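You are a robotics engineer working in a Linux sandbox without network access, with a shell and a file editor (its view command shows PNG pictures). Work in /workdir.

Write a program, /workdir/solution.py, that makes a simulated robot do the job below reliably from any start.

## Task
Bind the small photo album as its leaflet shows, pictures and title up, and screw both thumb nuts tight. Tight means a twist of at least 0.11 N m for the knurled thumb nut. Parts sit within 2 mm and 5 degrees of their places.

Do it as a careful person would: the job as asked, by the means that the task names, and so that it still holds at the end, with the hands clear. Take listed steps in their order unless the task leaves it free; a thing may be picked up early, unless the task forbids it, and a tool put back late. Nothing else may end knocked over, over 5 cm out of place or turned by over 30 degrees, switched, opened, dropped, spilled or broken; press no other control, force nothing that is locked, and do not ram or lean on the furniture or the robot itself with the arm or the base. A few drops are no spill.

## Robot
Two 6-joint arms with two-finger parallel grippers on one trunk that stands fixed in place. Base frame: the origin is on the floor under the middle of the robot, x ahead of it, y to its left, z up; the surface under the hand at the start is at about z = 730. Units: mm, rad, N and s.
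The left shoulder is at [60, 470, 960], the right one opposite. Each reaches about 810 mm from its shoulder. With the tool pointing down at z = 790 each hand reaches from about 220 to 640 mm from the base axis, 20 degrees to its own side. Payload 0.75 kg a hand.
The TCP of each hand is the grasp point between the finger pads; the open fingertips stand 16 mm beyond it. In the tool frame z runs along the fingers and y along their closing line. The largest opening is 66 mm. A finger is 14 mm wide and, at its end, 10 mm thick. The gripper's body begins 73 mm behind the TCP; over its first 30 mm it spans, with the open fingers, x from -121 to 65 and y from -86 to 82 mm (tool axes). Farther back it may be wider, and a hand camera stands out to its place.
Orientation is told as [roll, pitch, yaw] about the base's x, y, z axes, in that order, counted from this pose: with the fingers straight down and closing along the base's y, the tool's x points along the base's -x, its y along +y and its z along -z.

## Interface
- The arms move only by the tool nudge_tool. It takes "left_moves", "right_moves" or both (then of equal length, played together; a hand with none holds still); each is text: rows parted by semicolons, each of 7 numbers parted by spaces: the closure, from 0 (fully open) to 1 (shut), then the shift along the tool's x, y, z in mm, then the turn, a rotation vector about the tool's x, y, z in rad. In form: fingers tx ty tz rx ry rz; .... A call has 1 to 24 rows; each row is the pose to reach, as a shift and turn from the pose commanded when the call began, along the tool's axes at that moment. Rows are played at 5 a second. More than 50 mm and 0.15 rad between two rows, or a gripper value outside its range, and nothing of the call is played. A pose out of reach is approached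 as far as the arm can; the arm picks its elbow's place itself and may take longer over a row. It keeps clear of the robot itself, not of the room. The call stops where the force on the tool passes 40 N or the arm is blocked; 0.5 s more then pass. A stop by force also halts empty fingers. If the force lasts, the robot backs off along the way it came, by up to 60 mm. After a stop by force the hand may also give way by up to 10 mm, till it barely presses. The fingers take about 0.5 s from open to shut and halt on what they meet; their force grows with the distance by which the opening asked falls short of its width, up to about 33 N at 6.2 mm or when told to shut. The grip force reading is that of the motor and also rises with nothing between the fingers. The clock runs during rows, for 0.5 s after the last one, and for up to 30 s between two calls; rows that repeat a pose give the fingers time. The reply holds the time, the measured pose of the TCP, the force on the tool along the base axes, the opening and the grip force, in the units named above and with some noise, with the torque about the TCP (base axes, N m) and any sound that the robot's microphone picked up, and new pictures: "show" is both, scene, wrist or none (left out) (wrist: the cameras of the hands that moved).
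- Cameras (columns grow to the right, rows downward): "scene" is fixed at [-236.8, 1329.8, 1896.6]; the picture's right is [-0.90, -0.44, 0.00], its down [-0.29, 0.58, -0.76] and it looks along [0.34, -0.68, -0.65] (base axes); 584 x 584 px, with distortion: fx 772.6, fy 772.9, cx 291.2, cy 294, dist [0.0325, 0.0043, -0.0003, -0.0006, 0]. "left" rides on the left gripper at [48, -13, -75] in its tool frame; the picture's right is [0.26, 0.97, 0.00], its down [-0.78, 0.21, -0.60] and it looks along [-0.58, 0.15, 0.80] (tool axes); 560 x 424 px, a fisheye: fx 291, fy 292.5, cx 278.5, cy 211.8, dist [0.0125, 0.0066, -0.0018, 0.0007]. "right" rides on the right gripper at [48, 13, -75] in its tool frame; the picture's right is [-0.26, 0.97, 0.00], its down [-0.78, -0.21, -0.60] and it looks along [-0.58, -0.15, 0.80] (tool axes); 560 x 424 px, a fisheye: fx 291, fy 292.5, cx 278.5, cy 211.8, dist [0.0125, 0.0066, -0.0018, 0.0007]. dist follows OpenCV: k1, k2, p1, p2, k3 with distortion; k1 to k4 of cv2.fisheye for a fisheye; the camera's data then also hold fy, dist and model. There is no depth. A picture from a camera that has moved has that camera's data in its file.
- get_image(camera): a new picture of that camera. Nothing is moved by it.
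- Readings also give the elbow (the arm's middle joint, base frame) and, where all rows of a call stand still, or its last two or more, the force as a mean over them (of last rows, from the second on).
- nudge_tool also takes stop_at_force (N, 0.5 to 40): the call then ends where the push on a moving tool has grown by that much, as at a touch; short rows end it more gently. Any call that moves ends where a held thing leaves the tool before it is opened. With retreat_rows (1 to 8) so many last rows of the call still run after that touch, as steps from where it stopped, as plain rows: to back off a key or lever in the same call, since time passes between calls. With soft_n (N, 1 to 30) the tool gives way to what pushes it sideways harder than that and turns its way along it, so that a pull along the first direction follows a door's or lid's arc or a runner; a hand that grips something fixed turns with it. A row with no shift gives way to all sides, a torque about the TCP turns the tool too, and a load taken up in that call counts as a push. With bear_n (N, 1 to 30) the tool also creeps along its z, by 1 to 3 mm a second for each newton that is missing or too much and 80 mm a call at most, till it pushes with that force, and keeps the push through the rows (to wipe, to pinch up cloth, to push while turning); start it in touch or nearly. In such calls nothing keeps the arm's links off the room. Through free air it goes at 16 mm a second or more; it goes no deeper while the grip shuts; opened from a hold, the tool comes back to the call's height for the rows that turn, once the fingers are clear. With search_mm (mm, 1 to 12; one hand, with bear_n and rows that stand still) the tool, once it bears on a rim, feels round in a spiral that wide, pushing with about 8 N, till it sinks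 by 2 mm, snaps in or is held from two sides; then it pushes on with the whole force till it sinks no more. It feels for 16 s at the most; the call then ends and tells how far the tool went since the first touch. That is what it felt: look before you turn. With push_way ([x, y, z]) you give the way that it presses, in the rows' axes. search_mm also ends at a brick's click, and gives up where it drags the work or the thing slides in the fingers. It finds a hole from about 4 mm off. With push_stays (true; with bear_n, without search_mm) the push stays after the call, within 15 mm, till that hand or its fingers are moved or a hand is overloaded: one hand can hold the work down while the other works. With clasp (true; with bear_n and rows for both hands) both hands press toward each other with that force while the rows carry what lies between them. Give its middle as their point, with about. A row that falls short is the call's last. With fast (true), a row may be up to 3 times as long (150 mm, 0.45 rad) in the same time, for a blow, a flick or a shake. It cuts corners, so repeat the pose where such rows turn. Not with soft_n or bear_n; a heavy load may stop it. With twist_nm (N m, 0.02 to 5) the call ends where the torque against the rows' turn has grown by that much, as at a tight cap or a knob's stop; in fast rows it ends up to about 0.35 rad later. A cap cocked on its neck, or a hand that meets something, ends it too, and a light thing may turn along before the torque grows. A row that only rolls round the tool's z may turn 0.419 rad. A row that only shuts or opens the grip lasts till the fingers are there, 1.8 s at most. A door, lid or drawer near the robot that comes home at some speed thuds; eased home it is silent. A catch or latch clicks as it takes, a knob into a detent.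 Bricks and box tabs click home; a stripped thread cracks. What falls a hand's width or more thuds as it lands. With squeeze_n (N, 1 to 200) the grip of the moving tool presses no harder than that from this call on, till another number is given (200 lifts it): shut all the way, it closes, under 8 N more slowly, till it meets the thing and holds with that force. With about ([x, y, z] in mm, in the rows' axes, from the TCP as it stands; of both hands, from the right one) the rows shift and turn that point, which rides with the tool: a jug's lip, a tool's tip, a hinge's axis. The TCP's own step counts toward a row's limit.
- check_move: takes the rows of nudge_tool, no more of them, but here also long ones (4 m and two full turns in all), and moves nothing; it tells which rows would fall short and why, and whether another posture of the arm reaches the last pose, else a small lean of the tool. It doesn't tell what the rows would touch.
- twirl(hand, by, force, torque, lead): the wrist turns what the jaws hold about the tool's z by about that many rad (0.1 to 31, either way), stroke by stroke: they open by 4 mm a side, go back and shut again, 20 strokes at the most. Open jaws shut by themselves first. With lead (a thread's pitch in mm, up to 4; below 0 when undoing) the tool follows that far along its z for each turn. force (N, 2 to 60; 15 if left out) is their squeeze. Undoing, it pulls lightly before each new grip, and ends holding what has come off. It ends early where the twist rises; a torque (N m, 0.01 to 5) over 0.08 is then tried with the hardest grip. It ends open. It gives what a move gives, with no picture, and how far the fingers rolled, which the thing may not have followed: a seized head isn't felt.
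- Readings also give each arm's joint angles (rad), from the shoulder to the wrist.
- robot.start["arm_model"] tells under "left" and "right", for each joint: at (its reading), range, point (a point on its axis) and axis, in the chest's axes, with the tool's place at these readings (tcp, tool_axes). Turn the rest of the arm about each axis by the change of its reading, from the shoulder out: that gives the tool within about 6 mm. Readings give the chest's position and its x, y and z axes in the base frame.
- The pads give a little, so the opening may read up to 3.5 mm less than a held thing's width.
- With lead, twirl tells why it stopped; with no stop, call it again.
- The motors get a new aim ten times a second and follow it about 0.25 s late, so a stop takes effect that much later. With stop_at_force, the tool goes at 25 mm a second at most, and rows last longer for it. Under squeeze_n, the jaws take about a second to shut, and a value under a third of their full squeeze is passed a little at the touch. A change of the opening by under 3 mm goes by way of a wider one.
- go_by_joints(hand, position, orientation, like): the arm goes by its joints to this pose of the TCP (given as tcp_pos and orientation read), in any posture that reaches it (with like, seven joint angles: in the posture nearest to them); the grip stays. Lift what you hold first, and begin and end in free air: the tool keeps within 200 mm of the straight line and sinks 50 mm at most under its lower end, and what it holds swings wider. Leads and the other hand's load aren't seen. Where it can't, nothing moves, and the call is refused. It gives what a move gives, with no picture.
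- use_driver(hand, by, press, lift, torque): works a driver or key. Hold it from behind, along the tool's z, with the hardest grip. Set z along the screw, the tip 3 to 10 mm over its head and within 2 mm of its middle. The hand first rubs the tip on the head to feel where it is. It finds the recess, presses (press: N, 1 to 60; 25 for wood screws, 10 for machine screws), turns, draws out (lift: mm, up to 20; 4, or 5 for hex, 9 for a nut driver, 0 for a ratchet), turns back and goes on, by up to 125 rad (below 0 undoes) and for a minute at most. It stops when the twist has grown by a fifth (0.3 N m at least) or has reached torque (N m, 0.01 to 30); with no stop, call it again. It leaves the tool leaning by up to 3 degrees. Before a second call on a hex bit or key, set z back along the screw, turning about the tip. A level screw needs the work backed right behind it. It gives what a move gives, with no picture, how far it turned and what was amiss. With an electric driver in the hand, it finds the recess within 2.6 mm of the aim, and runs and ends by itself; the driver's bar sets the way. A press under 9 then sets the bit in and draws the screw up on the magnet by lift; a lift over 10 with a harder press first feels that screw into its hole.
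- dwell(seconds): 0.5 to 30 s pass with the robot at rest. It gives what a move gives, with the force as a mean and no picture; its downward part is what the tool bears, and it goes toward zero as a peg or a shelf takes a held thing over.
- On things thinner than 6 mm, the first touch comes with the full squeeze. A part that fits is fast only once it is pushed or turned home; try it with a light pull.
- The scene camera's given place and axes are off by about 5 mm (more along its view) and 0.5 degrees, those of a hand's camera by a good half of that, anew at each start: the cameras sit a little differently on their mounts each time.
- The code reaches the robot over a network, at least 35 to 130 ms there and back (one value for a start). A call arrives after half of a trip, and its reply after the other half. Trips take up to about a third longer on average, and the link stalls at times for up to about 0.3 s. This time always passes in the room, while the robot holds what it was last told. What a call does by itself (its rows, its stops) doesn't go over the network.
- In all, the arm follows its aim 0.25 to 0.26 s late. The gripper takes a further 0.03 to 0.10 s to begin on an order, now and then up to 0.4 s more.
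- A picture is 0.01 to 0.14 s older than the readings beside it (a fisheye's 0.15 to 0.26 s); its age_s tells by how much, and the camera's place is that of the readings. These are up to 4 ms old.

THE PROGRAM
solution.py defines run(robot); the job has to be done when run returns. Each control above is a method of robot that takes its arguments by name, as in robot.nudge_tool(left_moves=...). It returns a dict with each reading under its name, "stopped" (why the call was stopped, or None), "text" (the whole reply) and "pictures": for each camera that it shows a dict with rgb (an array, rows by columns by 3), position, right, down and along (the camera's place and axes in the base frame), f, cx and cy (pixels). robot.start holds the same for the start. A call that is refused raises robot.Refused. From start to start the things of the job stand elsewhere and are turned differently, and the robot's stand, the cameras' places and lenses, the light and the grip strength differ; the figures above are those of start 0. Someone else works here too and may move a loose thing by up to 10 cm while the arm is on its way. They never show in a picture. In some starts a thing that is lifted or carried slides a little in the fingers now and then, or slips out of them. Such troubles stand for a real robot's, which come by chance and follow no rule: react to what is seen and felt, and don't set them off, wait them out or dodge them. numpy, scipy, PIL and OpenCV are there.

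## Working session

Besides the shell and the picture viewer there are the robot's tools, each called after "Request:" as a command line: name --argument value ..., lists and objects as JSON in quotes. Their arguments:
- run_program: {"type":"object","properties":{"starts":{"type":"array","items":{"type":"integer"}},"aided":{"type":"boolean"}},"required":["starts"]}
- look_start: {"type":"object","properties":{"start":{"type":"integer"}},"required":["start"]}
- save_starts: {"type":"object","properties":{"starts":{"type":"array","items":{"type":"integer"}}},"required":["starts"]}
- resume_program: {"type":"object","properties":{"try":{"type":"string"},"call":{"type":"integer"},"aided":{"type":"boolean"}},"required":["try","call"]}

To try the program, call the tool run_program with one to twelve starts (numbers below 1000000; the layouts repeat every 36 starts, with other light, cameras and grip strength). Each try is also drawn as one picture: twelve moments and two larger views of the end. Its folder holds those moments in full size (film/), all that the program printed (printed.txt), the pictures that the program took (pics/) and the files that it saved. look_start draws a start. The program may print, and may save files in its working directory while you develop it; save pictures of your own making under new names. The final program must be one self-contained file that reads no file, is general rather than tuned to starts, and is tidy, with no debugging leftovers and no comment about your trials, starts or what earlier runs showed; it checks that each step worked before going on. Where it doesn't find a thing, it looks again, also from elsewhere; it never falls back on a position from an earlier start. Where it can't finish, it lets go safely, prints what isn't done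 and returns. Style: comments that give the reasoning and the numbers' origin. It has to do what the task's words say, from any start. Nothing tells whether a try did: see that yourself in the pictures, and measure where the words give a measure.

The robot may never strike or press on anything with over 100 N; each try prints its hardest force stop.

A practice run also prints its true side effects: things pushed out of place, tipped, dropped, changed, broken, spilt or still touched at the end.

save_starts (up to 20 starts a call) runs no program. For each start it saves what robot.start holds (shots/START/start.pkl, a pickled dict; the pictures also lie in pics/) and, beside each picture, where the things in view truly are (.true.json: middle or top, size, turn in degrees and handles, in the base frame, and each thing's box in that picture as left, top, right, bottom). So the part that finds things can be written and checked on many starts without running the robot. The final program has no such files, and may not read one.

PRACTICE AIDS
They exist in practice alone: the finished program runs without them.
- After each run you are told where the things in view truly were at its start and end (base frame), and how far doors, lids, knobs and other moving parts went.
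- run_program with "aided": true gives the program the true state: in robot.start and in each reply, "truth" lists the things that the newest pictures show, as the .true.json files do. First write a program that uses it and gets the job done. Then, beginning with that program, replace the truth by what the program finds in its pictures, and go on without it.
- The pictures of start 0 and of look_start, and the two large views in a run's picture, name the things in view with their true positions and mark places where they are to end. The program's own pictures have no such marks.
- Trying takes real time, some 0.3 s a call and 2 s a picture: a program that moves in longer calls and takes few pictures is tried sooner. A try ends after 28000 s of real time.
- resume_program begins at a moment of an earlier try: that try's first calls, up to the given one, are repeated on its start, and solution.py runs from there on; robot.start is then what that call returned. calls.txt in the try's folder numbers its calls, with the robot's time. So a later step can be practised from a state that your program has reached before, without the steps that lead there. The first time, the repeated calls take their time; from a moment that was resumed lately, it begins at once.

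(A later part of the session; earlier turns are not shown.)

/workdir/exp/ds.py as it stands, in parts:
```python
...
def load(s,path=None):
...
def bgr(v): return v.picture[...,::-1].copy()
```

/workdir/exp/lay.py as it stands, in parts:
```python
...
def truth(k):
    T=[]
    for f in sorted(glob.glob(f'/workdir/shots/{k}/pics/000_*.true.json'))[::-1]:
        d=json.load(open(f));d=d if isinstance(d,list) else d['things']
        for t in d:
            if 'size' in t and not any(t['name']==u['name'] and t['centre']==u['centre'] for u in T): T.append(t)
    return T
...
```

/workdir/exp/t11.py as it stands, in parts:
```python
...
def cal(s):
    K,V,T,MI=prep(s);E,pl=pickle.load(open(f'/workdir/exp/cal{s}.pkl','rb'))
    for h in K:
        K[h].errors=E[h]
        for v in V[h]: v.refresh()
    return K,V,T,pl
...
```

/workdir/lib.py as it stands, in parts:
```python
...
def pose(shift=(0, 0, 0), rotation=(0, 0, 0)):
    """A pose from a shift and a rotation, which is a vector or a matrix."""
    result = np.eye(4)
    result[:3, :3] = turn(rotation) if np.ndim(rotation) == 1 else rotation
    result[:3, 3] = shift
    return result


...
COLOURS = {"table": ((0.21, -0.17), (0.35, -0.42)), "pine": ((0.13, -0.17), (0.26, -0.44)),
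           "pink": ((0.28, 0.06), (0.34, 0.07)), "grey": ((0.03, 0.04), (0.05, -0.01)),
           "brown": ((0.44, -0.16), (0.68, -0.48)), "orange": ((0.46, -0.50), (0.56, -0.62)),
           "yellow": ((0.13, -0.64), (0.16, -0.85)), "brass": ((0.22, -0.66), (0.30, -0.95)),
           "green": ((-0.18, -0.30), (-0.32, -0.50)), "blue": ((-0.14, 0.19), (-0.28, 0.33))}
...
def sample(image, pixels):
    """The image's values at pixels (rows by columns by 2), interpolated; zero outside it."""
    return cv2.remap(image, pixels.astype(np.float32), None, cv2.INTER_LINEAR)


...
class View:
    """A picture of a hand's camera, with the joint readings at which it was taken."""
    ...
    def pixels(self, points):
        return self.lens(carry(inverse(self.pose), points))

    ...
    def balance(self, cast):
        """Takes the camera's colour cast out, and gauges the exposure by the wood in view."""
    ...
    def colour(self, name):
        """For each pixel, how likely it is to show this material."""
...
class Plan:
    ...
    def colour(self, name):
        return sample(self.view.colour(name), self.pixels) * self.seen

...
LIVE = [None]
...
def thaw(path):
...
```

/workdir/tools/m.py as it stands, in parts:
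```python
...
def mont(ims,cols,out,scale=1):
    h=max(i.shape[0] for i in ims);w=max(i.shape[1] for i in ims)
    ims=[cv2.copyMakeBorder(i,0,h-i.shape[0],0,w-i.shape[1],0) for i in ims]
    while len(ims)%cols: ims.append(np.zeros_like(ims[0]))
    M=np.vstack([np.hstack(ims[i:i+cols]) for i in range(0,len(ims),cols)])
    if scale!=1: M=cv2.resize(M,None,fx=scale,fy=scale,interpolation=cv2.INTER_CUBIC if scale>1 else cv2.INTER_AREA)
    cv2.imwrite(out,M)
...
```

```bash
cd /workdir && cat exp/ds.py exp/t5.py exp/t6.py exp/t11.py exp/lay.py build.py tools/m.py; ls view runs; python -c "
import json
T=json.load(open('shots/0/pics/000_scene.true.json'))
print(json.dumps(T)[:3500])"
```

```text
"""offline survey dataset"""
import sys,pickle,json,subprocess,time
sys.path[:0]=['/workdir','/workdir/tools']
import os
if not os.environ.get('NB'): subprocess.run(['python','/workdir/build.py','lib'])
from lib import *
from m import mont
np.set_printoptions(precision=2,suppress=True,linewidth=200)
STARTS=[2,5,7,10,12,19,23,24,25,27,28,35]
def reading(r,h): return pose(r[h+'_tcp_pos'],Rotation.from_euler('xyz',r[h+'_orientation']).as_matrix()@FINGERS_DOWN)
def load(s,path=None):
    st=pickle.load(open(f'/workdir/shots/{s}/start.pkl','rb'));LG=pickle.load(open(path or f'/workdir/runs/005_start{s}/log.pkl','rb'))
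    K={h:Kinematics(st,h) for h in('left','right')};V={h:[] for h in K}
    for l in LG:
        r=l['rep'];h=l['h']
        if r.get('pictures') and h+'_tcp_pos' in r:
            q=K[h].joints_for_reading(reading(r,h),np.array(r[h+'_joint angles'])[JOINTS])
            V[h].append(View(K[h],r['pictures'][h],q,r[h+'_gripper_width']))
    T={}
    for l in LG:
        for t in l['rep'].get('truth',[]): T[t['name'],tuple(t['centre'])]=t
    return K,V,list(T.values())
def prep(s):
    K,V,T=load(s);MI={}
    for h in K:
        op=[v for v in V[h] if v.opening>64]
        K[h].errors[10:],MI[h]=calibrate_mount(op)
        for v in V[h]: v.refresh()
        c=colour_cast(op[:8])
        for v in V[h]: v.balance(c)
    return K,V,T,MI
PAL={'bare':(90,90,90),'brown':(20,40,140),'orange':(0,140,255),'yellow':(0,255,255),'green':(0,200,0),'blue':(255,80,0),'grey':(255,0,255)}
def classim(v):
    I=sum(v.colour(n)[...,None]*np.float32(c) for n,c in PAL.items());I=np.maximum(I,v.colour('brass')[...,None]*np.float32((255,0,0)))
    return np.uint8(np.clip(I,0,255)*(.4+.6*v.clear[...,None]))
def bgr(v): return v.picture[...,::-1].copy()
from ds import *
def draw(I,f,k=0,sc=1):
    e=f.edges[k];u=e.view.pixels(carry(f.pose,e.points))
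    for p,w in zip(u,f.weights[k]): cv2.circle(I,tuple(np.int32((p+.5)*sc-.5).tolist()),1,(0,int(255*w),int(255*(1-w))),-1)
if __name__=='__main__':
    s=int(sys.argv[1]);K,V,T,MI=prep(s);o=[]
    for h in K:
        for v in V[h][:8]:
            t=time.time();P=Plan(v,747);I=bgr(v);out=[]
            for sh in PAGES+[FRONT_COVER,BACK_COVER]:
                for f in find_in_view(sh,P)[:2]:
                    draw(I,f);out.append('%s %s l%d y%d n%d %.2f'%(sh.name[:2],f.pose[:3,3].round(),np.degrees(lean_of(f.pose)),np.degrees(yaw_of(f.pose)),f.support,f.share))
            print(h[0],round(time.time()-t,1),' | '.join(out));o.append(I)
    print([(t['name'][:8],t['centre'],t['yaw'],t['tilt']) for t in T if 'album' in t['name'] and 'spacer' not in t['name']])
    mont(o[:6]+o[9:12],3,'/workdir/view/a.png')
from ds import *
def name2shape(n):
    for sh in PAGES:
        if n.startswith(sh.colour): return sh
    return {'album front cover':FRONT_COVER,'album back cover':BACK_COVER,'album spacer':SPACER_STRIP,'knurled thumb nut':NUT}.get(n)
def priors(K,MI,free=False):
    P={}
    for h,k in K.items():
        I=np.diag(ERROR_SIGMA**-2.);e=ERROR_USUAL.copy();e[10:]=k.errors[10:]
        if not free: I[10:,10:]=np.linalg.inv(np.linalg.inv(MI[h])+spread(.3,.3,.3,.001,.001,.001))
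        P[k]=(e,I)
    return P
def boot(s,free=False):
    K,V,T,MI=prep(s);TT={name2shape(t['name']):t for t in T};S=[]
    for h in K:
        for v in V[h][:9]:
            P=Plan(v,747)
            for sh in PAGES+[FRONT_COVER,BACK_COVER]:
                if sh not in TT: continue
                for f in find_in_view(sh,P):
                    if np.linalg.norm(f.pose[:2,3]-TT[sh]['centre'][:2])<45:
                        if sh is BACK_COVER and f.pose[1,0]>0: f=Fit(sh,[v],f.pose@HALF_TURN,first_doubt(v,f.pose@HALF_TURN))
                        if np.cos(yaw_of(f.pose)-np.radians(TT[sh]['yaw']))>.9: S.append(Sighting(sh,f));break
    m0={h:K[h].errors[10:13].copy() for h in K}
    pl=calibrate(priors(K,MI,free),S)
    for h in K:
        for v in V[h]: v.refresh()
    return K,V,T,TT,S,pl,m0
if __name__=='__main__':
    for s in map(int,sys.argv[1:]):
        K,V,T,TT,S,pl,m0=boot(s,True)
        print(s,len(S),'misfit',np.percentile([x.misfit for x in S],[50,80,95]),'mount diff',*[K[h].errors[10:13]-m0[h] for h in K])
        print('   ',' '.join('%s%s'%(sh.name[:2],(carry(p,(0,0,(18 if sh is BACK_COVER else sh.height/2)))-TT[sh]['centre']).round(1)) for sh,p in pl.items()))
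        pickle.dump(({h:K[h].errors for h in K},{sh.name:p for sh,p in pl.items()}),open(f'cal{s}.pkl','wb'))
from ds import *
sys.path.insert(0,'/workdir/exp');from lay import truth
def cal(s):
    K,V,T,MI=prep(s);E,pl=pickle.load(open(f'/workdir/exp/cal{s}.pkl','rb'))
    for h in K:
        K[h].errors=E[h]
        for v in V[h]: v.refresh()
    return K,V,T,pl
def closeup(V,c,n=2,r=130):
    vs=[v for h in V for v in V[h] if sample(v.clear,v.pixels(np.array([[c]],float)))[0,0]>0]
    vs.sort(key=lambda v:np.linalg.norm(v.pose[:3,3]-c));o=[]
    for v in vs[:1]+vs[2:3]:
        u=v.pixels(np.array(c,float));d=np.linalg.norm(v.pose[:3,3]-c);w=int(r*291/d)
        o.append(cv2.resize(cv2.getRectSubPix(bgr(v),(2*w,2*w),tuple(map(float,u))),(420,420),interpolation=cv2.INTER_CUBIC))
    return o
if __name__=='__main__':
    o=[]
    for s,names in[(24,['blue','nut']),(28,['spacer']),(23,['green']),(7,['front']),(35,['yellow'])]:
        K,V,T,pl=cal(s)
        for n in names:
            t=max((t for t in T if n in t['name'] and 'rest' not in t['name']),key=lambda t:t['tilt']);print(s,t);o+=closeup(V,t['centre'],r=60 if n=='nut' else 130)
    mont(o,4,'/workdir/view/a.png')
import json,numpy as np,cv2,sys,glob
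sys.path.insert(0,'/workdir/tools');from m import mont
def truth(k):
    T=[]
    for f in sorted(glob.glob(f'/workdir/shots/{k}/pics/000_*.true.json'))[::-1]:
        d=json.load(open(f));d=d if isinstance(d,list) else d['things']
        for t in d:
            if 'size' in t and not any(t['name']==u['name'] and t['centre']==u['centre'] for u in T): T.append(t)
    return T
COL={'blue':(255,120,40),'orange':(0,140,255),'yellow':(0,230,230),'green':(0,190,0),'front':(40,40,170),'back':(90,90,200),'album spacer':(50,50,50),'nut':(200,0,200),'rest':(170,210,230)}
def draw(T,title='',S=.5):
    I=np.full((int(560*S),int(900*S),3),245,np.uint8);f=lambda p:np.int32(np.c_[(600-p[:,1])*S,(720-p[:,0])*S]*8)
    for s in(470,-470): cv2.circle(I,tuple(f(np.array([[60,s]]))[0].tolist()),int(588*S*8),(200,200,200),1,cv2.LINE_AA,3)
    for t in sorted(T,key=lambda t:t['centre'][2]-(100 if 'rest' in t['name'] or 'back' in t['name'] else 0)):
        c=[v for k,v in COL.items() if k in t['name']]
        if not c: continue
        a=np.radians(t['yaw']);R=np.array([[np.cos(a),-np.sin(a)],[np.sin(a),np.cos(a)]]);w,h=t['size'][:2]
        P=lambda q:f(np.array(q,float)@R.T+t['centre'][:2])
        q=P([(-w/2,-h/2),(w/2,-h/2),(w/2,h/2),(-w/2,h/2)]);cv2.fillConvexPoly(I,q,c[0],cv2.LINE_AA,3);cv2.polylines(I,[q],True,(255,255,255),1,cv2.LINE_AA,3)
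        if h==58:
            for p in P([(-60,21),(60,21)]): cv2.circle(I,tuple(p.tolist()),14,(0,0,0),-1,cv2.LINE_AA,3)
        if t['tilt']>8: cv2.putText(I,str(t['tilt']),tuple((P([(0,0)])[0]//8).tolist()),0,.4,(0,0,255),1)
    cv2.putText(I,title,(3,16),0,.6,(0,0,0),2);return I
if __name__=='__main__':
    for n,r in(('a',range(20)),('b',range(20,36))): mont([draw(truth(k),str(k)) for k in r],4,f'/workdir/view/{n}.png')
"""build.py [final] [extra.py]: concatenate src/*.py into solution.py; 'final' strips lines ending '# dbg' and dbg files."""
import glob,sys
final='final' in sys.argv
parts=[open(f).read().strip('\n') for f in sorted(glob.glob('/workdir/src/*.py')) if not(final and 'dbg' in f)]
parts+=[open(f).read() for f in sys.argv[1:] if f.endswith('.py')]
s='\n\n\n'.join(parts)+'\n'
if final: s=''.join(l for l in s.splitlines(True) if not l.rstrip().endswith('# dbg'))
open('/workdir/'+('lib.py' if 'lib' in sys.argv else 'solution.py'),'w').write(s)
import cv2,numpy as np,sys
# usage: m.py out cols scale files...
def mont(ims,cols,out,scale=1):
    h=max(i.shape[0] for i in ims);w=max(i.shape[1] for i in ims)
    ims=[cv2.copyMakeBorder(i,0,h-i.shape[0],0,w-i.shape[1],0) for i in ims]
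    while len(ims)%cols: ims.append(np.zeros_like(ims[0]))
    M=np.vstack([np.hstack(ims[i:i+cols]) for i in range(0,len(ims),cols)])
    if scale!=1: M=cv2.resize(M,None,fx=scale,fy=scale,interpolation=cv2.INTER_CUBIC if scale>1 else cv2.INTER_AREA)
    cv2.imwrite(out,M)
if __name__=='__main__':
    ims=[cv2.putText(cv2.imread(f),f.split('/')[-1][:-4],(5,15),0,.5,(0,255,255),1) for f in sys.argv[4:]]
    mont(ims,int(sys.argv[2]),sys.argv[1],float(sys.argv[3]))
runs:
003_start0
004_start0
004_start27
004_start8
005_start10
005_start12
005_start19
005_start2
005_start23
005_start24
005_start25
005_start27
005_start28
005_start35
005_start5
005_start7
006_start0
006_start8
007_start8
008_start3
009_start0
010_start0
011_start0
012_start0
013_start0
014_start0
015_start0
016_start0

view:
a.png
b.png
fm_left.png
fm_right.png
scene0.png
scene1.png
scene2.png
scene3.png
{"time_s": 0.0, "things": [{"name": "blue album page", "centre": [280.0, 319.0, 750.0], "size": [170.0, 58.0, 5.0], "yaw": 104.0, "tilt": 4, "foot_top_z": [744.0, 756.0], "box": [260, 330, 305, 392]}, {"name": "album spacer", "centre": [252.0, 415.0, 747.0], "size": [170.0, 15.0, 3.0], "yaw": 119.0, "tilt": 0, "foot_top_z": [746.0, 749.0], "box": [269, 389, 279, 430]}, {"name": "orange album page", "centre": [477.0, -94.0, 748.0], "size": [170.0, 58.0, 5.0], "yaw": -1.0, "tilt": 0, "foot_top_z": [746.0, 751.0], "box": [254, 217, 322, 247]}, {"name": "album spacer", "centre": [310.0, 339.0, 748.0], "size": [170.0, 15.0, 3.0], "yaw": 78.0, "tilt": 3, "foot_top_z": [743.0, 754.0], "box": [236, 354, 270, 386]}, {"name": "yellow album page", "centre": [498.0, 200.0, 748.0], "size": [170.0, 58.0, 5.0], "yaw": -179.0, "tilt": 0, "foot_top_z": [746.0, 751.0], "box": [183, 280, 260, 316]}, {"name": "album spacer", "centre":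 [386.0, 404.0, 747.0], "size": [170.0, 15.0, 3.0], "yaw": -27.0, "tilt": 0, "foot_top_z": [746.0, 749.0], "box": [193, 345, 245, 398]}, {"name": "green album page", "centre": [479.0, -5.0, 748.0], "size": [170.0, 58.0, 5.0], "yaw": -1.0, "tilt": 0, "foot_top_z": [746.0, 751.0], "box": [234, 234, 306, 267]}, {"name": "album spacer", "centre": [382.0, 458.0, 731.0], "size": [170.0, 15.0, 3.0], "yaw": 164.0, "tilt": 0, "foot_top_z": [730.0, 733.0], "box": [176, 372, 239, 419]}, {"name": "album front cover", "centre": [482.0, 84.0, 748.0], "size": [170.0, 58.0, 4.0], "yaw": -1.0, "tilt": 0, "foot_top_z": [746.0, 750.0], "box": [215, 253, 289, 288]}, {"name": "knurled thumb nut", "centre": [355.0, 30.0, 737.0], "size": [17.0, 17.0, 13.0], "yaw": 93.0, "tilt": 0, "foot_top_z": [730.0, 743.0], "box": [306, 271, 313, 280]}, {"name": "knurled thumb nut", "centre": [361.0, -63.0, 737.0], "size": [17.0, 17.0, 13.0], "yaw": -36.0, "tilt": 0, "foot_top_z": [730.0, 743.0], "box": [319, 250, 327, 258]}, {"name": "album back cover", "centre": [285.0, 100.0, 762.0], "size": [170.0, 58.0, 36.0], "yaw": -90.0, "tilt": 0, "foot_top_z": [744.0, 780.0], "box": [297, 269, 336, 325]}, {"name": "spacer rest", "centre": [322.0, 365.0, 738.0], "size": [156.0, 92.0, 16.0], "yaw": 2.0, "tilt": 0, "foot_top_z": [730.0, 746.0], "box": [211, 344, 298, 400]}, {"name": "page rest", "centre": [482.0, 84.0, 738.0], "size": [430.0, 92.0, 16.0], "yaw": -91.0, "tilt": 0, "foot_top_z": [730.0, 746.0], "box": [185, 220, 310, 337]}, {"name": "album leaflet", "centre": [735.0, 147.0, 863.0], "size": [420.0, 193.0, 265.0], "yaw": -90.0, "tilt": 0, "foot_top_z": [730.0, 995.0], "box": [51, 121, 221, 325]}, {"name": "pink mailer right inner wall", "centre": [320.0, 518.0, 731.0], "handles": [[320.0, 499.0, 731.0]],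 "moves": "turns", "axis": [-1.0, 0.0, 0.0], "pivot": [320.0, 545.0, 731.0], "now": -0.0, "shut_open": [90.0, 0.0], "box": [191, 409, 245, 444]}]}
```

```bash
cd /workdir && python exp/lay.py && python - <<'E'
import sys;sys.path.insert(0,'exp');sys.path.insert(0,'tools')
from m import mont
import cv2
mont([cv2.imread(f'start0/pics/000_{c}.png') for c in('scene','left','right')],3,'view/c.png')
E
```

```text
(no output)
```

View /workdir/view/c.png

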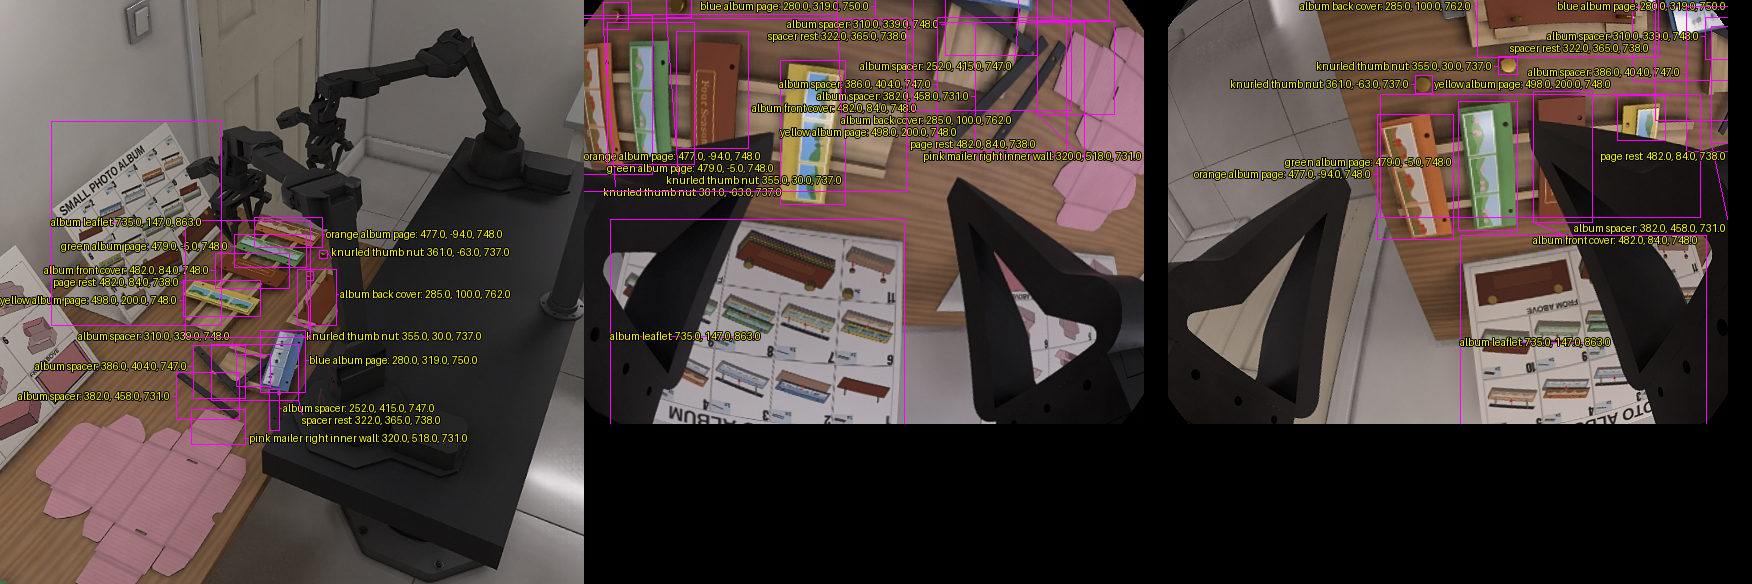

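View /workdir/view/a.png

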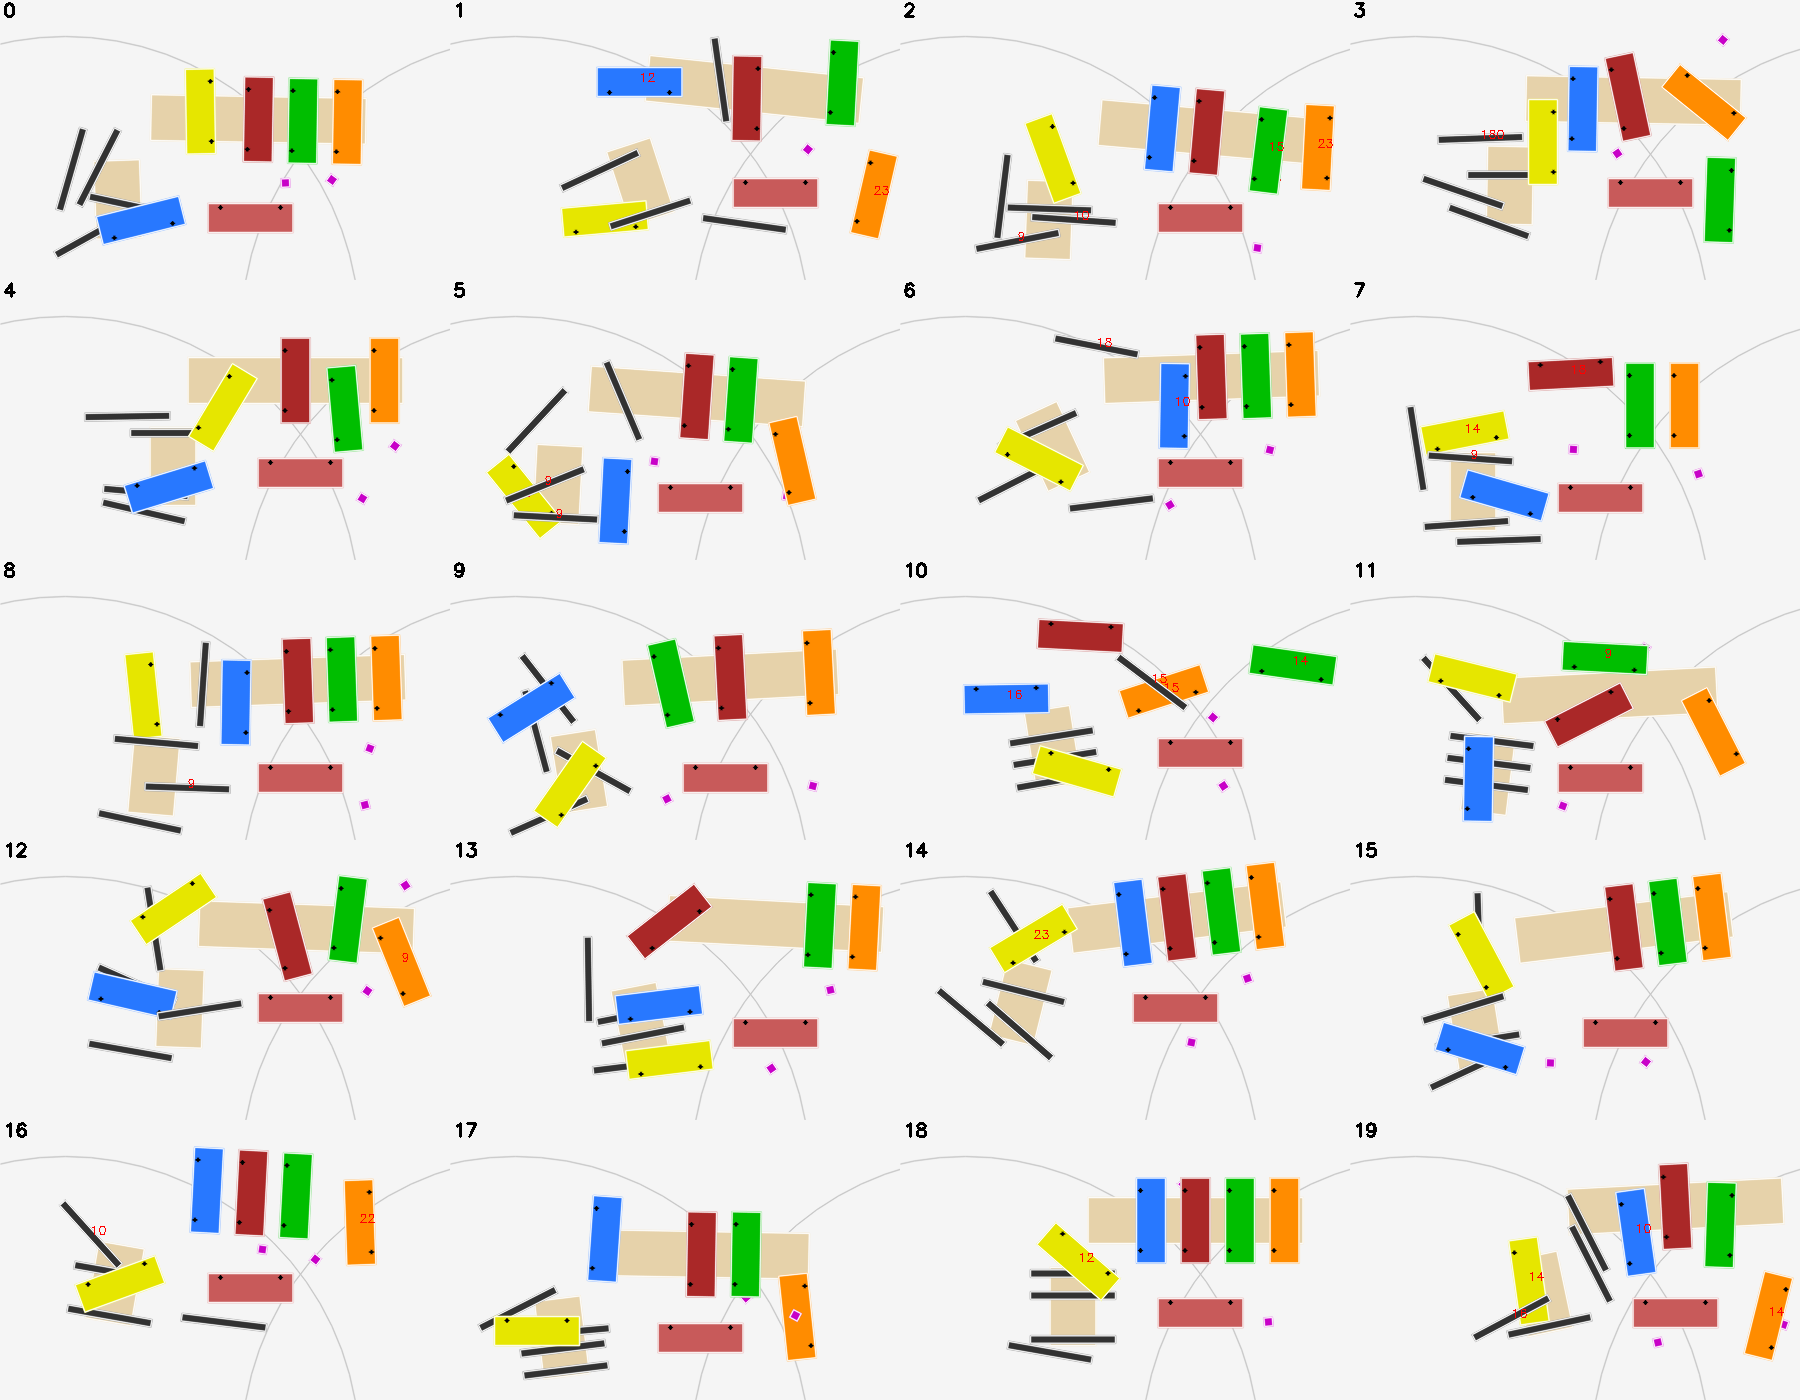

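View /workdir/view/b.png

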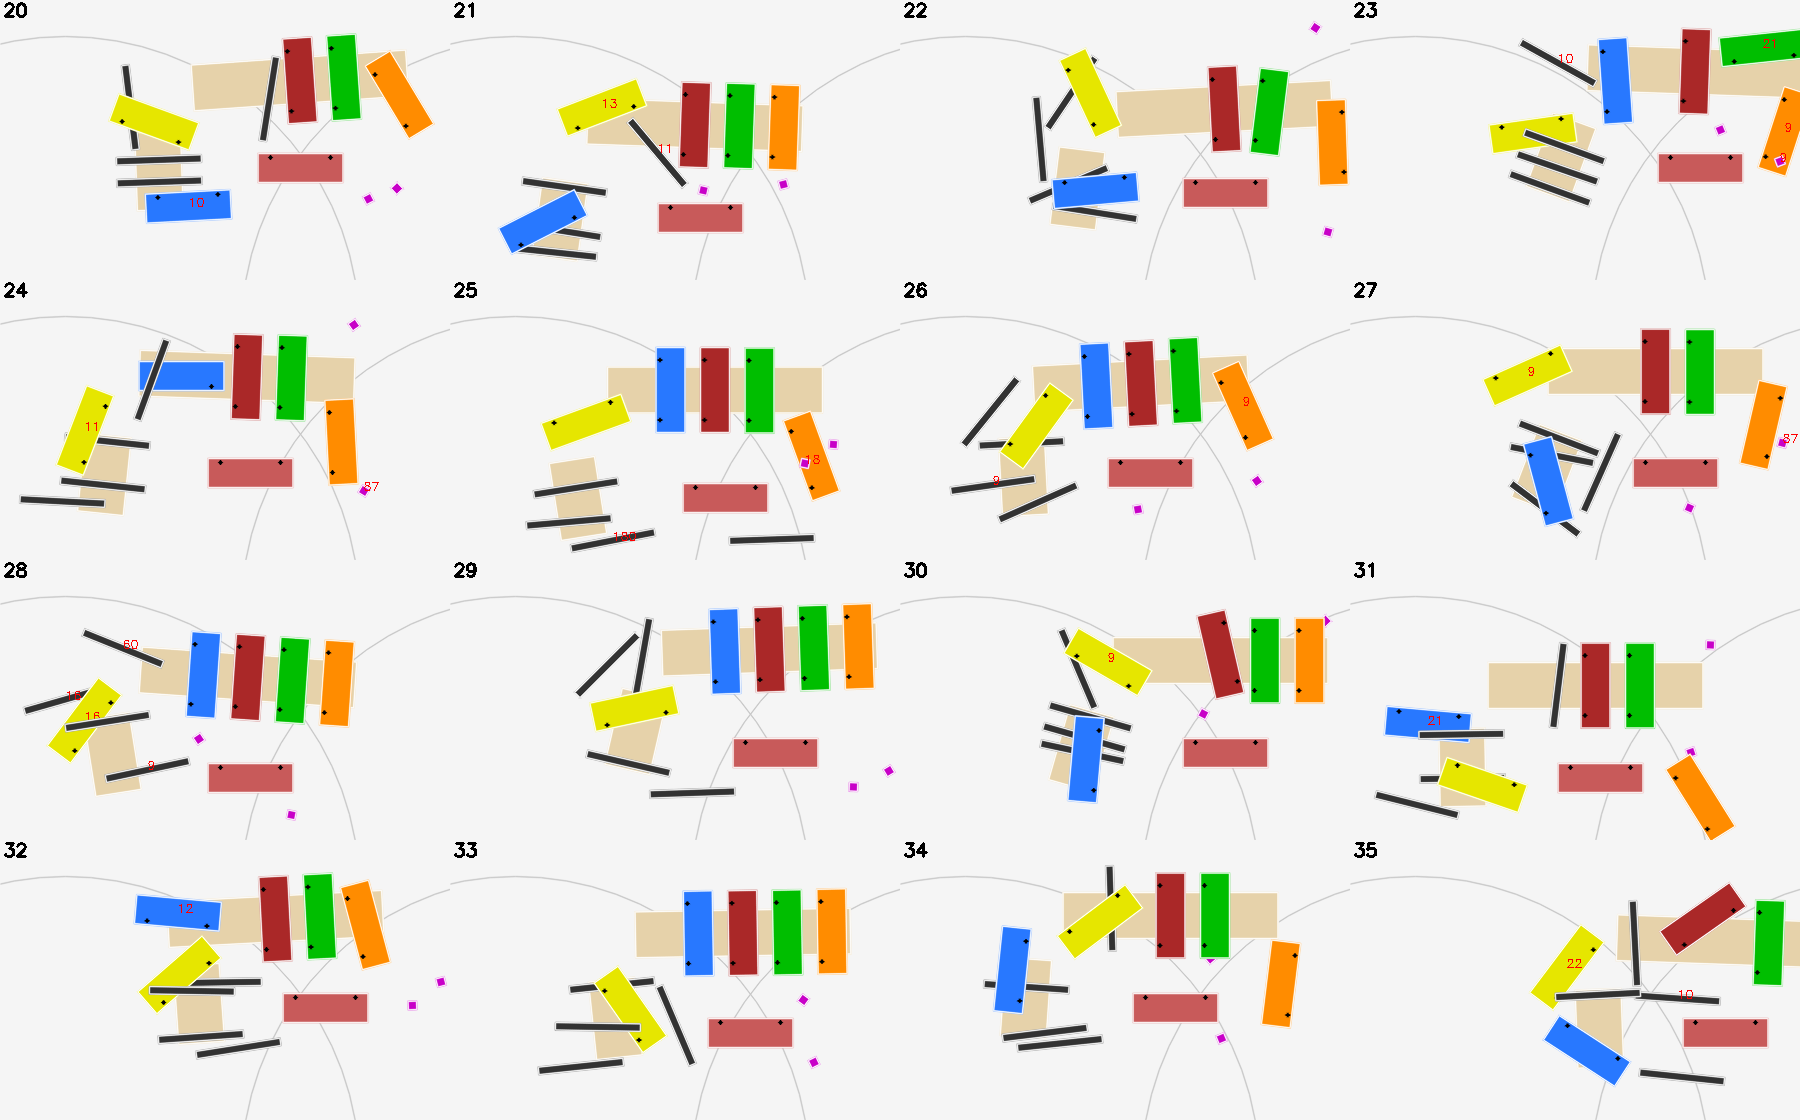

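```bash
cd /workdir/exp && ls cal*.pkl && cat > t12.py <<'E'
from t11 import *
o=[]
for s in (24,23,10):
    K,V,T,pl=cal(s)
    for v in (V['left'][1],V['right'][2]):
        I=v.colour('table')[...,None]*np.float32((0,140,0))+v.colour('pine')[...,None]*np.float32((255,0,255))
        o+=[bgr(v),np.uint8(I)]
mont(o,4,'/workdir/view/a.png',.8)
for k in range(36):
    print(k,[(t['name'][:6] if 'spacer' not in t['name'] else 'sp',t['tilt'],int(t['foot_top_z'][0]),int(t['foot_top_z'][1])) for t in truth(k) if t['tilt']>11 and t['tilt']<170])
E
python t12.py
```

```text
cal10.pkl
cal12.pkl
cal19.pkl
cal2.pkl
cal23.pkl
cal24.pkl
cal25.pkl
cal27.pkl
cal28.pkl
cal35.pkl
cal5.pkl
cal7.pkl
0 []
1 [('blue a', 12, 730, 755), ('orange', 23, 730, 757)]
2 [('orange', 23, 730, 759), ('green ', 15, 730, 778), ('knurle', 15, 737, 756)]
3 []
4 []
5 []
6 [('sp', 18, 730, 750)]
7 [('yellow', 14, 730, 764), ('album ', 18, 730, 755)]
8 []
9 []
10 [('blue a', 16, 730, 752), ('orange', 15, 730, 763), ('green ', 14, 735, 754), ('sp', 15, 730, 765)]
11 []
12 []
13 []
14 [('yellow', 23, 730, 766)]
15 []
16 [('orange', 22, 730, 763)]
17 []
18 [('yellow', 12, 730, 766)]
19 [('orange', 14, 730, 749), ('sp', 16, 735, 784), ('yellow', 14, 734, 756)]
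20 []
21 [('yellow', 13, 731, 764)]
22 []
23 [('green ', 21, 730, 763)]
24 [('knurle', 87, 729, 747)]
25 [('knurle', 18, 737, 757)]
26 []
27 [('knurle', 87, 729, 747)]
28 [('sp', 16, 730, 743), ('yellow', 16, 730, 772), ('sp', 60, 730, 751)]
29 []
30 []
31 [('blue a', 21, 730, 763)]
32 [('blue a', 12, 735, 756)]
33 []
34 []
35 [('yellow', 22, 730, 757)]
```

View /workdir/view/a.png

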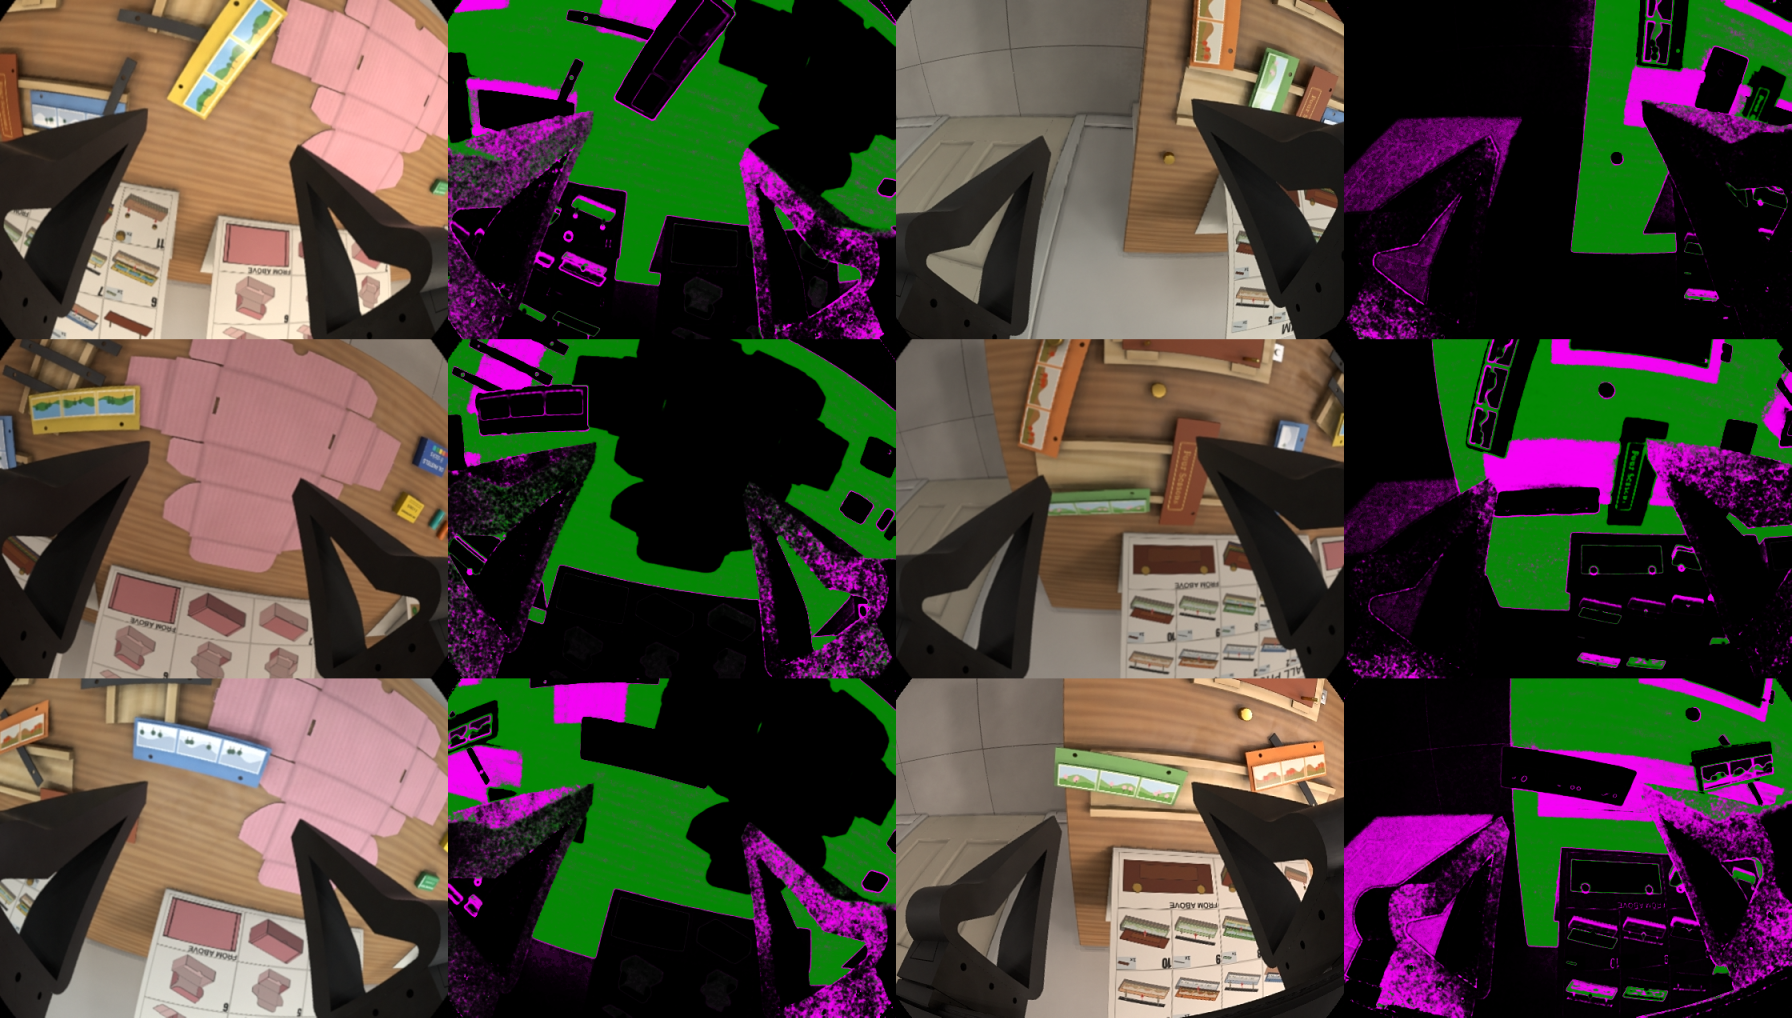

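```bash
cd /workdir
ls runs/010_start0/pics | grep png | tr '\n' ' '; echo; for r in 013 014 015; do ls runs/${r}_start0/pics | grep png | tr '\n' ' '; echo; done; grep -n "PLACED\|carried" runs/010_start0/say.txt
```

```text
059_left.png 061_left.png 066_left.png 068_left.png 075_left.png 080_left.png 082_left.png 085_left.png 087_left.png 090_left.png 098_left.png 100_left.png 104_left.png 107_left.png 111_left.png 116_left.png 118_left.png 120_left.png 123_left.png 126_left.png 132_left.png 134_left.png 138_left.png 141_left.png 145_left.png 150_left.png 152_left.png 154_left.png 156_left.png 160_left.png 166_left.png 169_left.png 173_left.png 175_left.png 180_left.png 184_left.png 186_left.png 188_left.png 190_left.png 194_left.png 199_left.png 202_left.png 206_left.png 208_left.png 213_left.png 217_left.png 219_left.png 221_left.png 223_left.png 227_left.png 
062_left.png 064_left.png 069_left.png 071_left.png 074_left.png 079_left.png 084_left.png 088_left.png 090_left.png 093_left.png 097_left.png 
062_left.png 064_left.png 071_left.png 074_left.png 076_left.png 081_left.png 086_left.png 
062_left.png 064_left.png 071_left.png 074_left.png 076_left.png 081_left.png 086_left.png 091_left.png 093_left.png 095_left.png 100_left.png 113_left.png 118_left.png 122_left.png 129_left.png 134_left.png 138_left.png 145_left.png 149_left.png 151_left.png 158_left.png 163_left.png 165_left.png 171_left.png 176_left.png 178_left.png 185_left.png 189_left.png 191_left.png 198_left.png 203_left.png 205_left.png grep: runs/010_start0/say.txt: No such file or directory
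```

```bash
cd /workdir && P=runs/010_start0/pics; Q=runs/015_start0/pics; python tools/m.py view/a.png 3 1 $P/075_left.png $P/111_left.png $P/116_left.png $P/160_left.png $Q/064_left.png $Q/074_left.png $Q/081_left.png $Q/086_left.png $P/227_left.png
```

```text
(no output)
```

View /workdir/view/a.png

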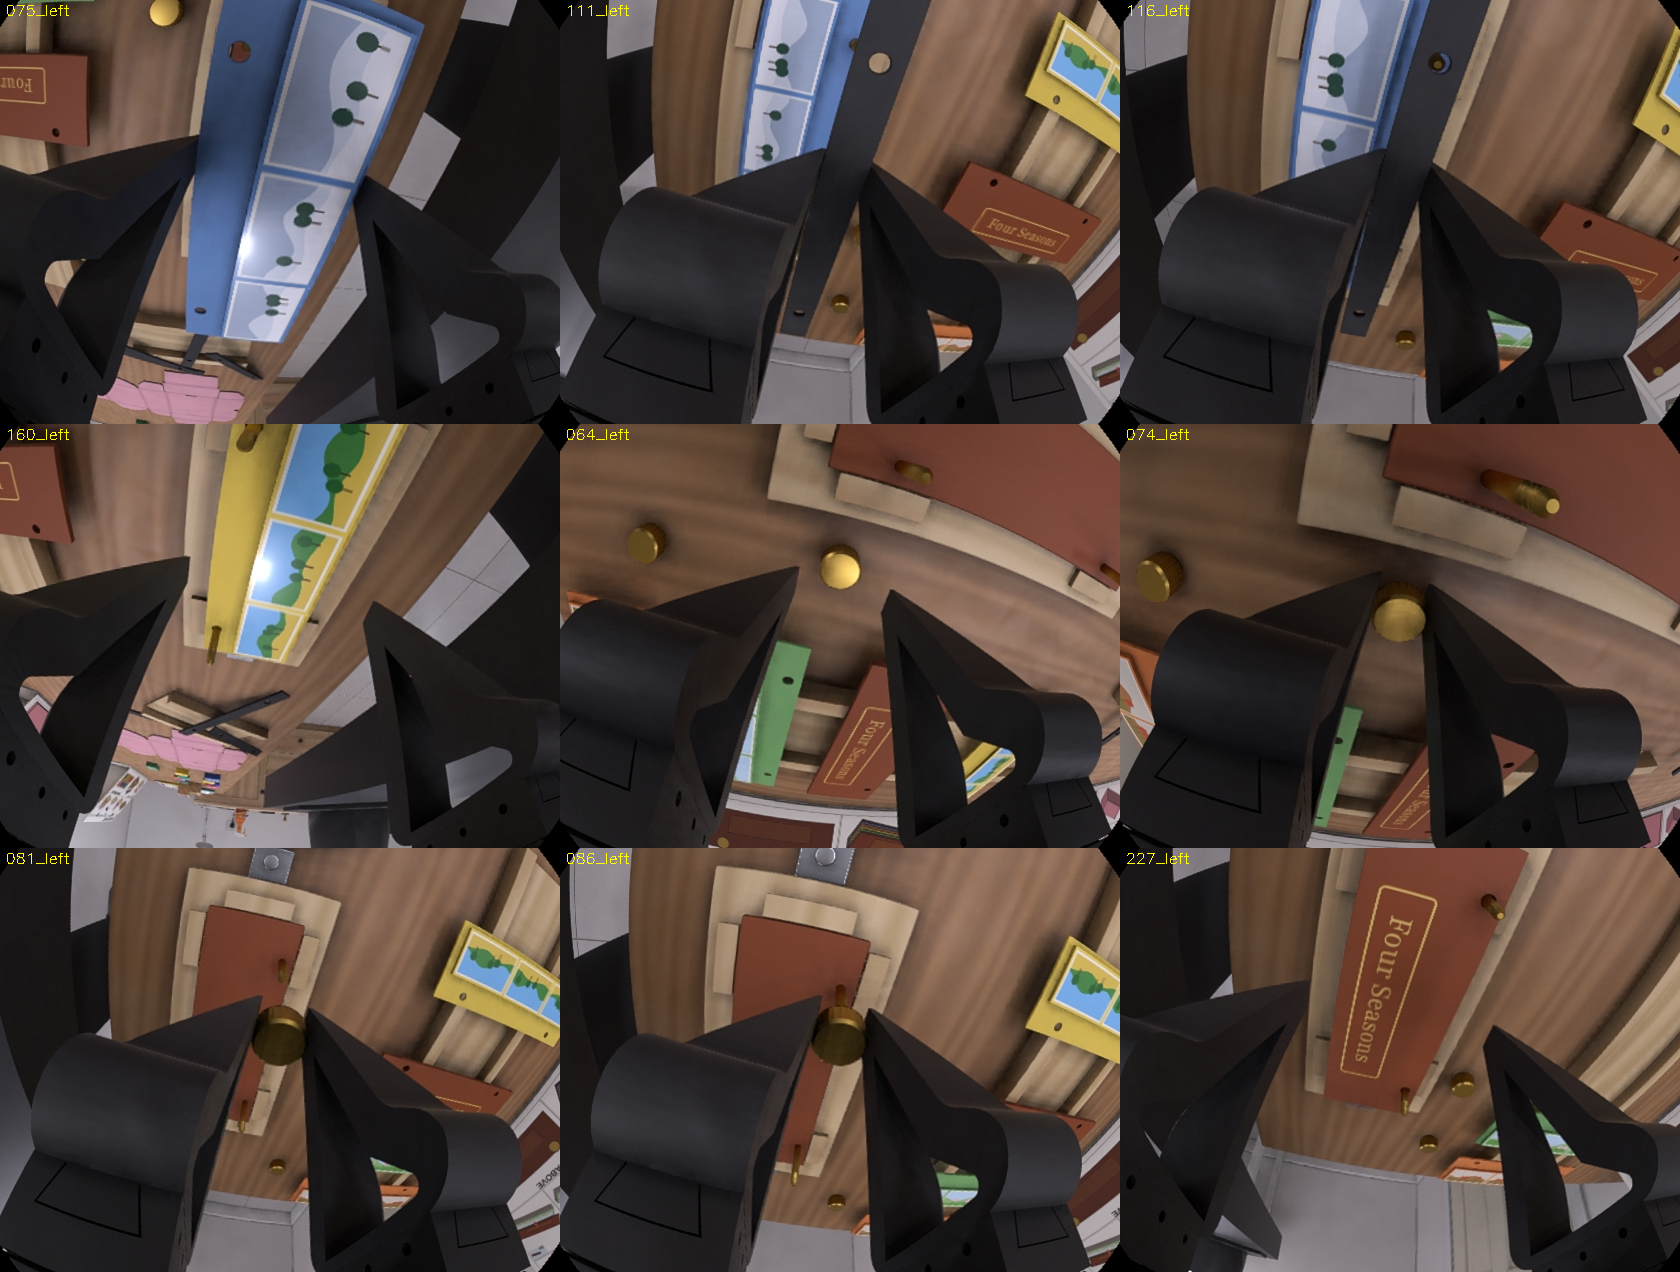

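```bash
cd /workdir/exp && cat > t13.py <<'E'
from t11 import *
def crop(I,u,w,S=330): return cv2.resize(cv2.getRectSubPix(I,(2*w,2*w),tuple(map(float,u))),(S,S),interpolation=cv2.INTER_CUBIC)
o=[];ch=np.zeros((330,330,3),np.uint8)
for s in (24,27,25):
    K,V,T,pl=cal(s)
    t=max((t for t in T if 'nut' in t['name']),key=lambda t:t['tilt']);c=np.array(t['centre'],float)
    vs=[v for h in V for v in V[h] if sample(v.clear,v.pixels(np.array([[c]],float)))[0,0]>0]
    vs.sort(key=lambda v:np.linalg.norm(v.pose[:3,3]-c))
    for v in vs[:2]: o.append(crop(bgr(v),v.pixels(c),int(25*291/np.linalg.norm(v.pose[:3,3]-c))))
LIVE[0]=type('X',(),{})();LIVE[0].offline=True
A,pl,T,P,S=thaw('/workdir/runs/009_start0/state.pkl');a=A['left']
def mk(f,op):
    d=json.load(open(f[:-4]+'.json'));d['rgb']=cv2.imread(f)[...,::-1].copy()
    v=View(a.kinematics,d,a.joints,op);v.balance(a.cast);return v
for n,u,op in(('074',(280,192),16),('074',(40,152),16),('081',(280,188),16)):
    v=mk(f'/workdir/runs/015_start0/pics/{n}_left.png',op);o.append(crop(bgr(v),u,45));o.append(crop(np.uint8(v.colour('brass')[...,None]*255*np.ones(3)*(.5+.5*v.clear[...,None])+40*(1-v.clear[...,None])*(0,0,1)),u,45))
    c=v.chroma[u[1]-32:u[1]+32,u[0]-24:u[0]+24].reshape(-1,2);ch[c[:,1],c[:,0]]=255
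for n,(p,d) in COLOURS.items(): cv2.line(ch,tuple(np.int32(np.array(p)*100+128).tolist()),tuple(np.int32(np.array(d)*100+128).tolist()),(0,0,255),2)
o.append(cv2.resize(ch[:165,90:255],(330,330),interpolation=0))
v=mk('/workdir/runs/010_start0/pics/116_left.png',13.5);I=bgr(v);I=np.uint8(np.clip(I*2.,0,255));I[cv2.morphologyEx(v.clear,cv2.MORPH_GRADIENT,np.ones((2,2)))>0]=(0,0,255);o.append(crop(I,(265,250),110))
print(v.picture.shape,[k for k in json.load(open('/workdir/runs/010_start0/pics/116_left.json'))])
mont(o,5,'/workdir/view/a.png')
E
python t13.py
```

```text
(424, 560, 3) ['position', 'right', 'down', 'along', 'f', 'cx', 'cy', 'fy', 'dist', 'model', 'age_s']
```

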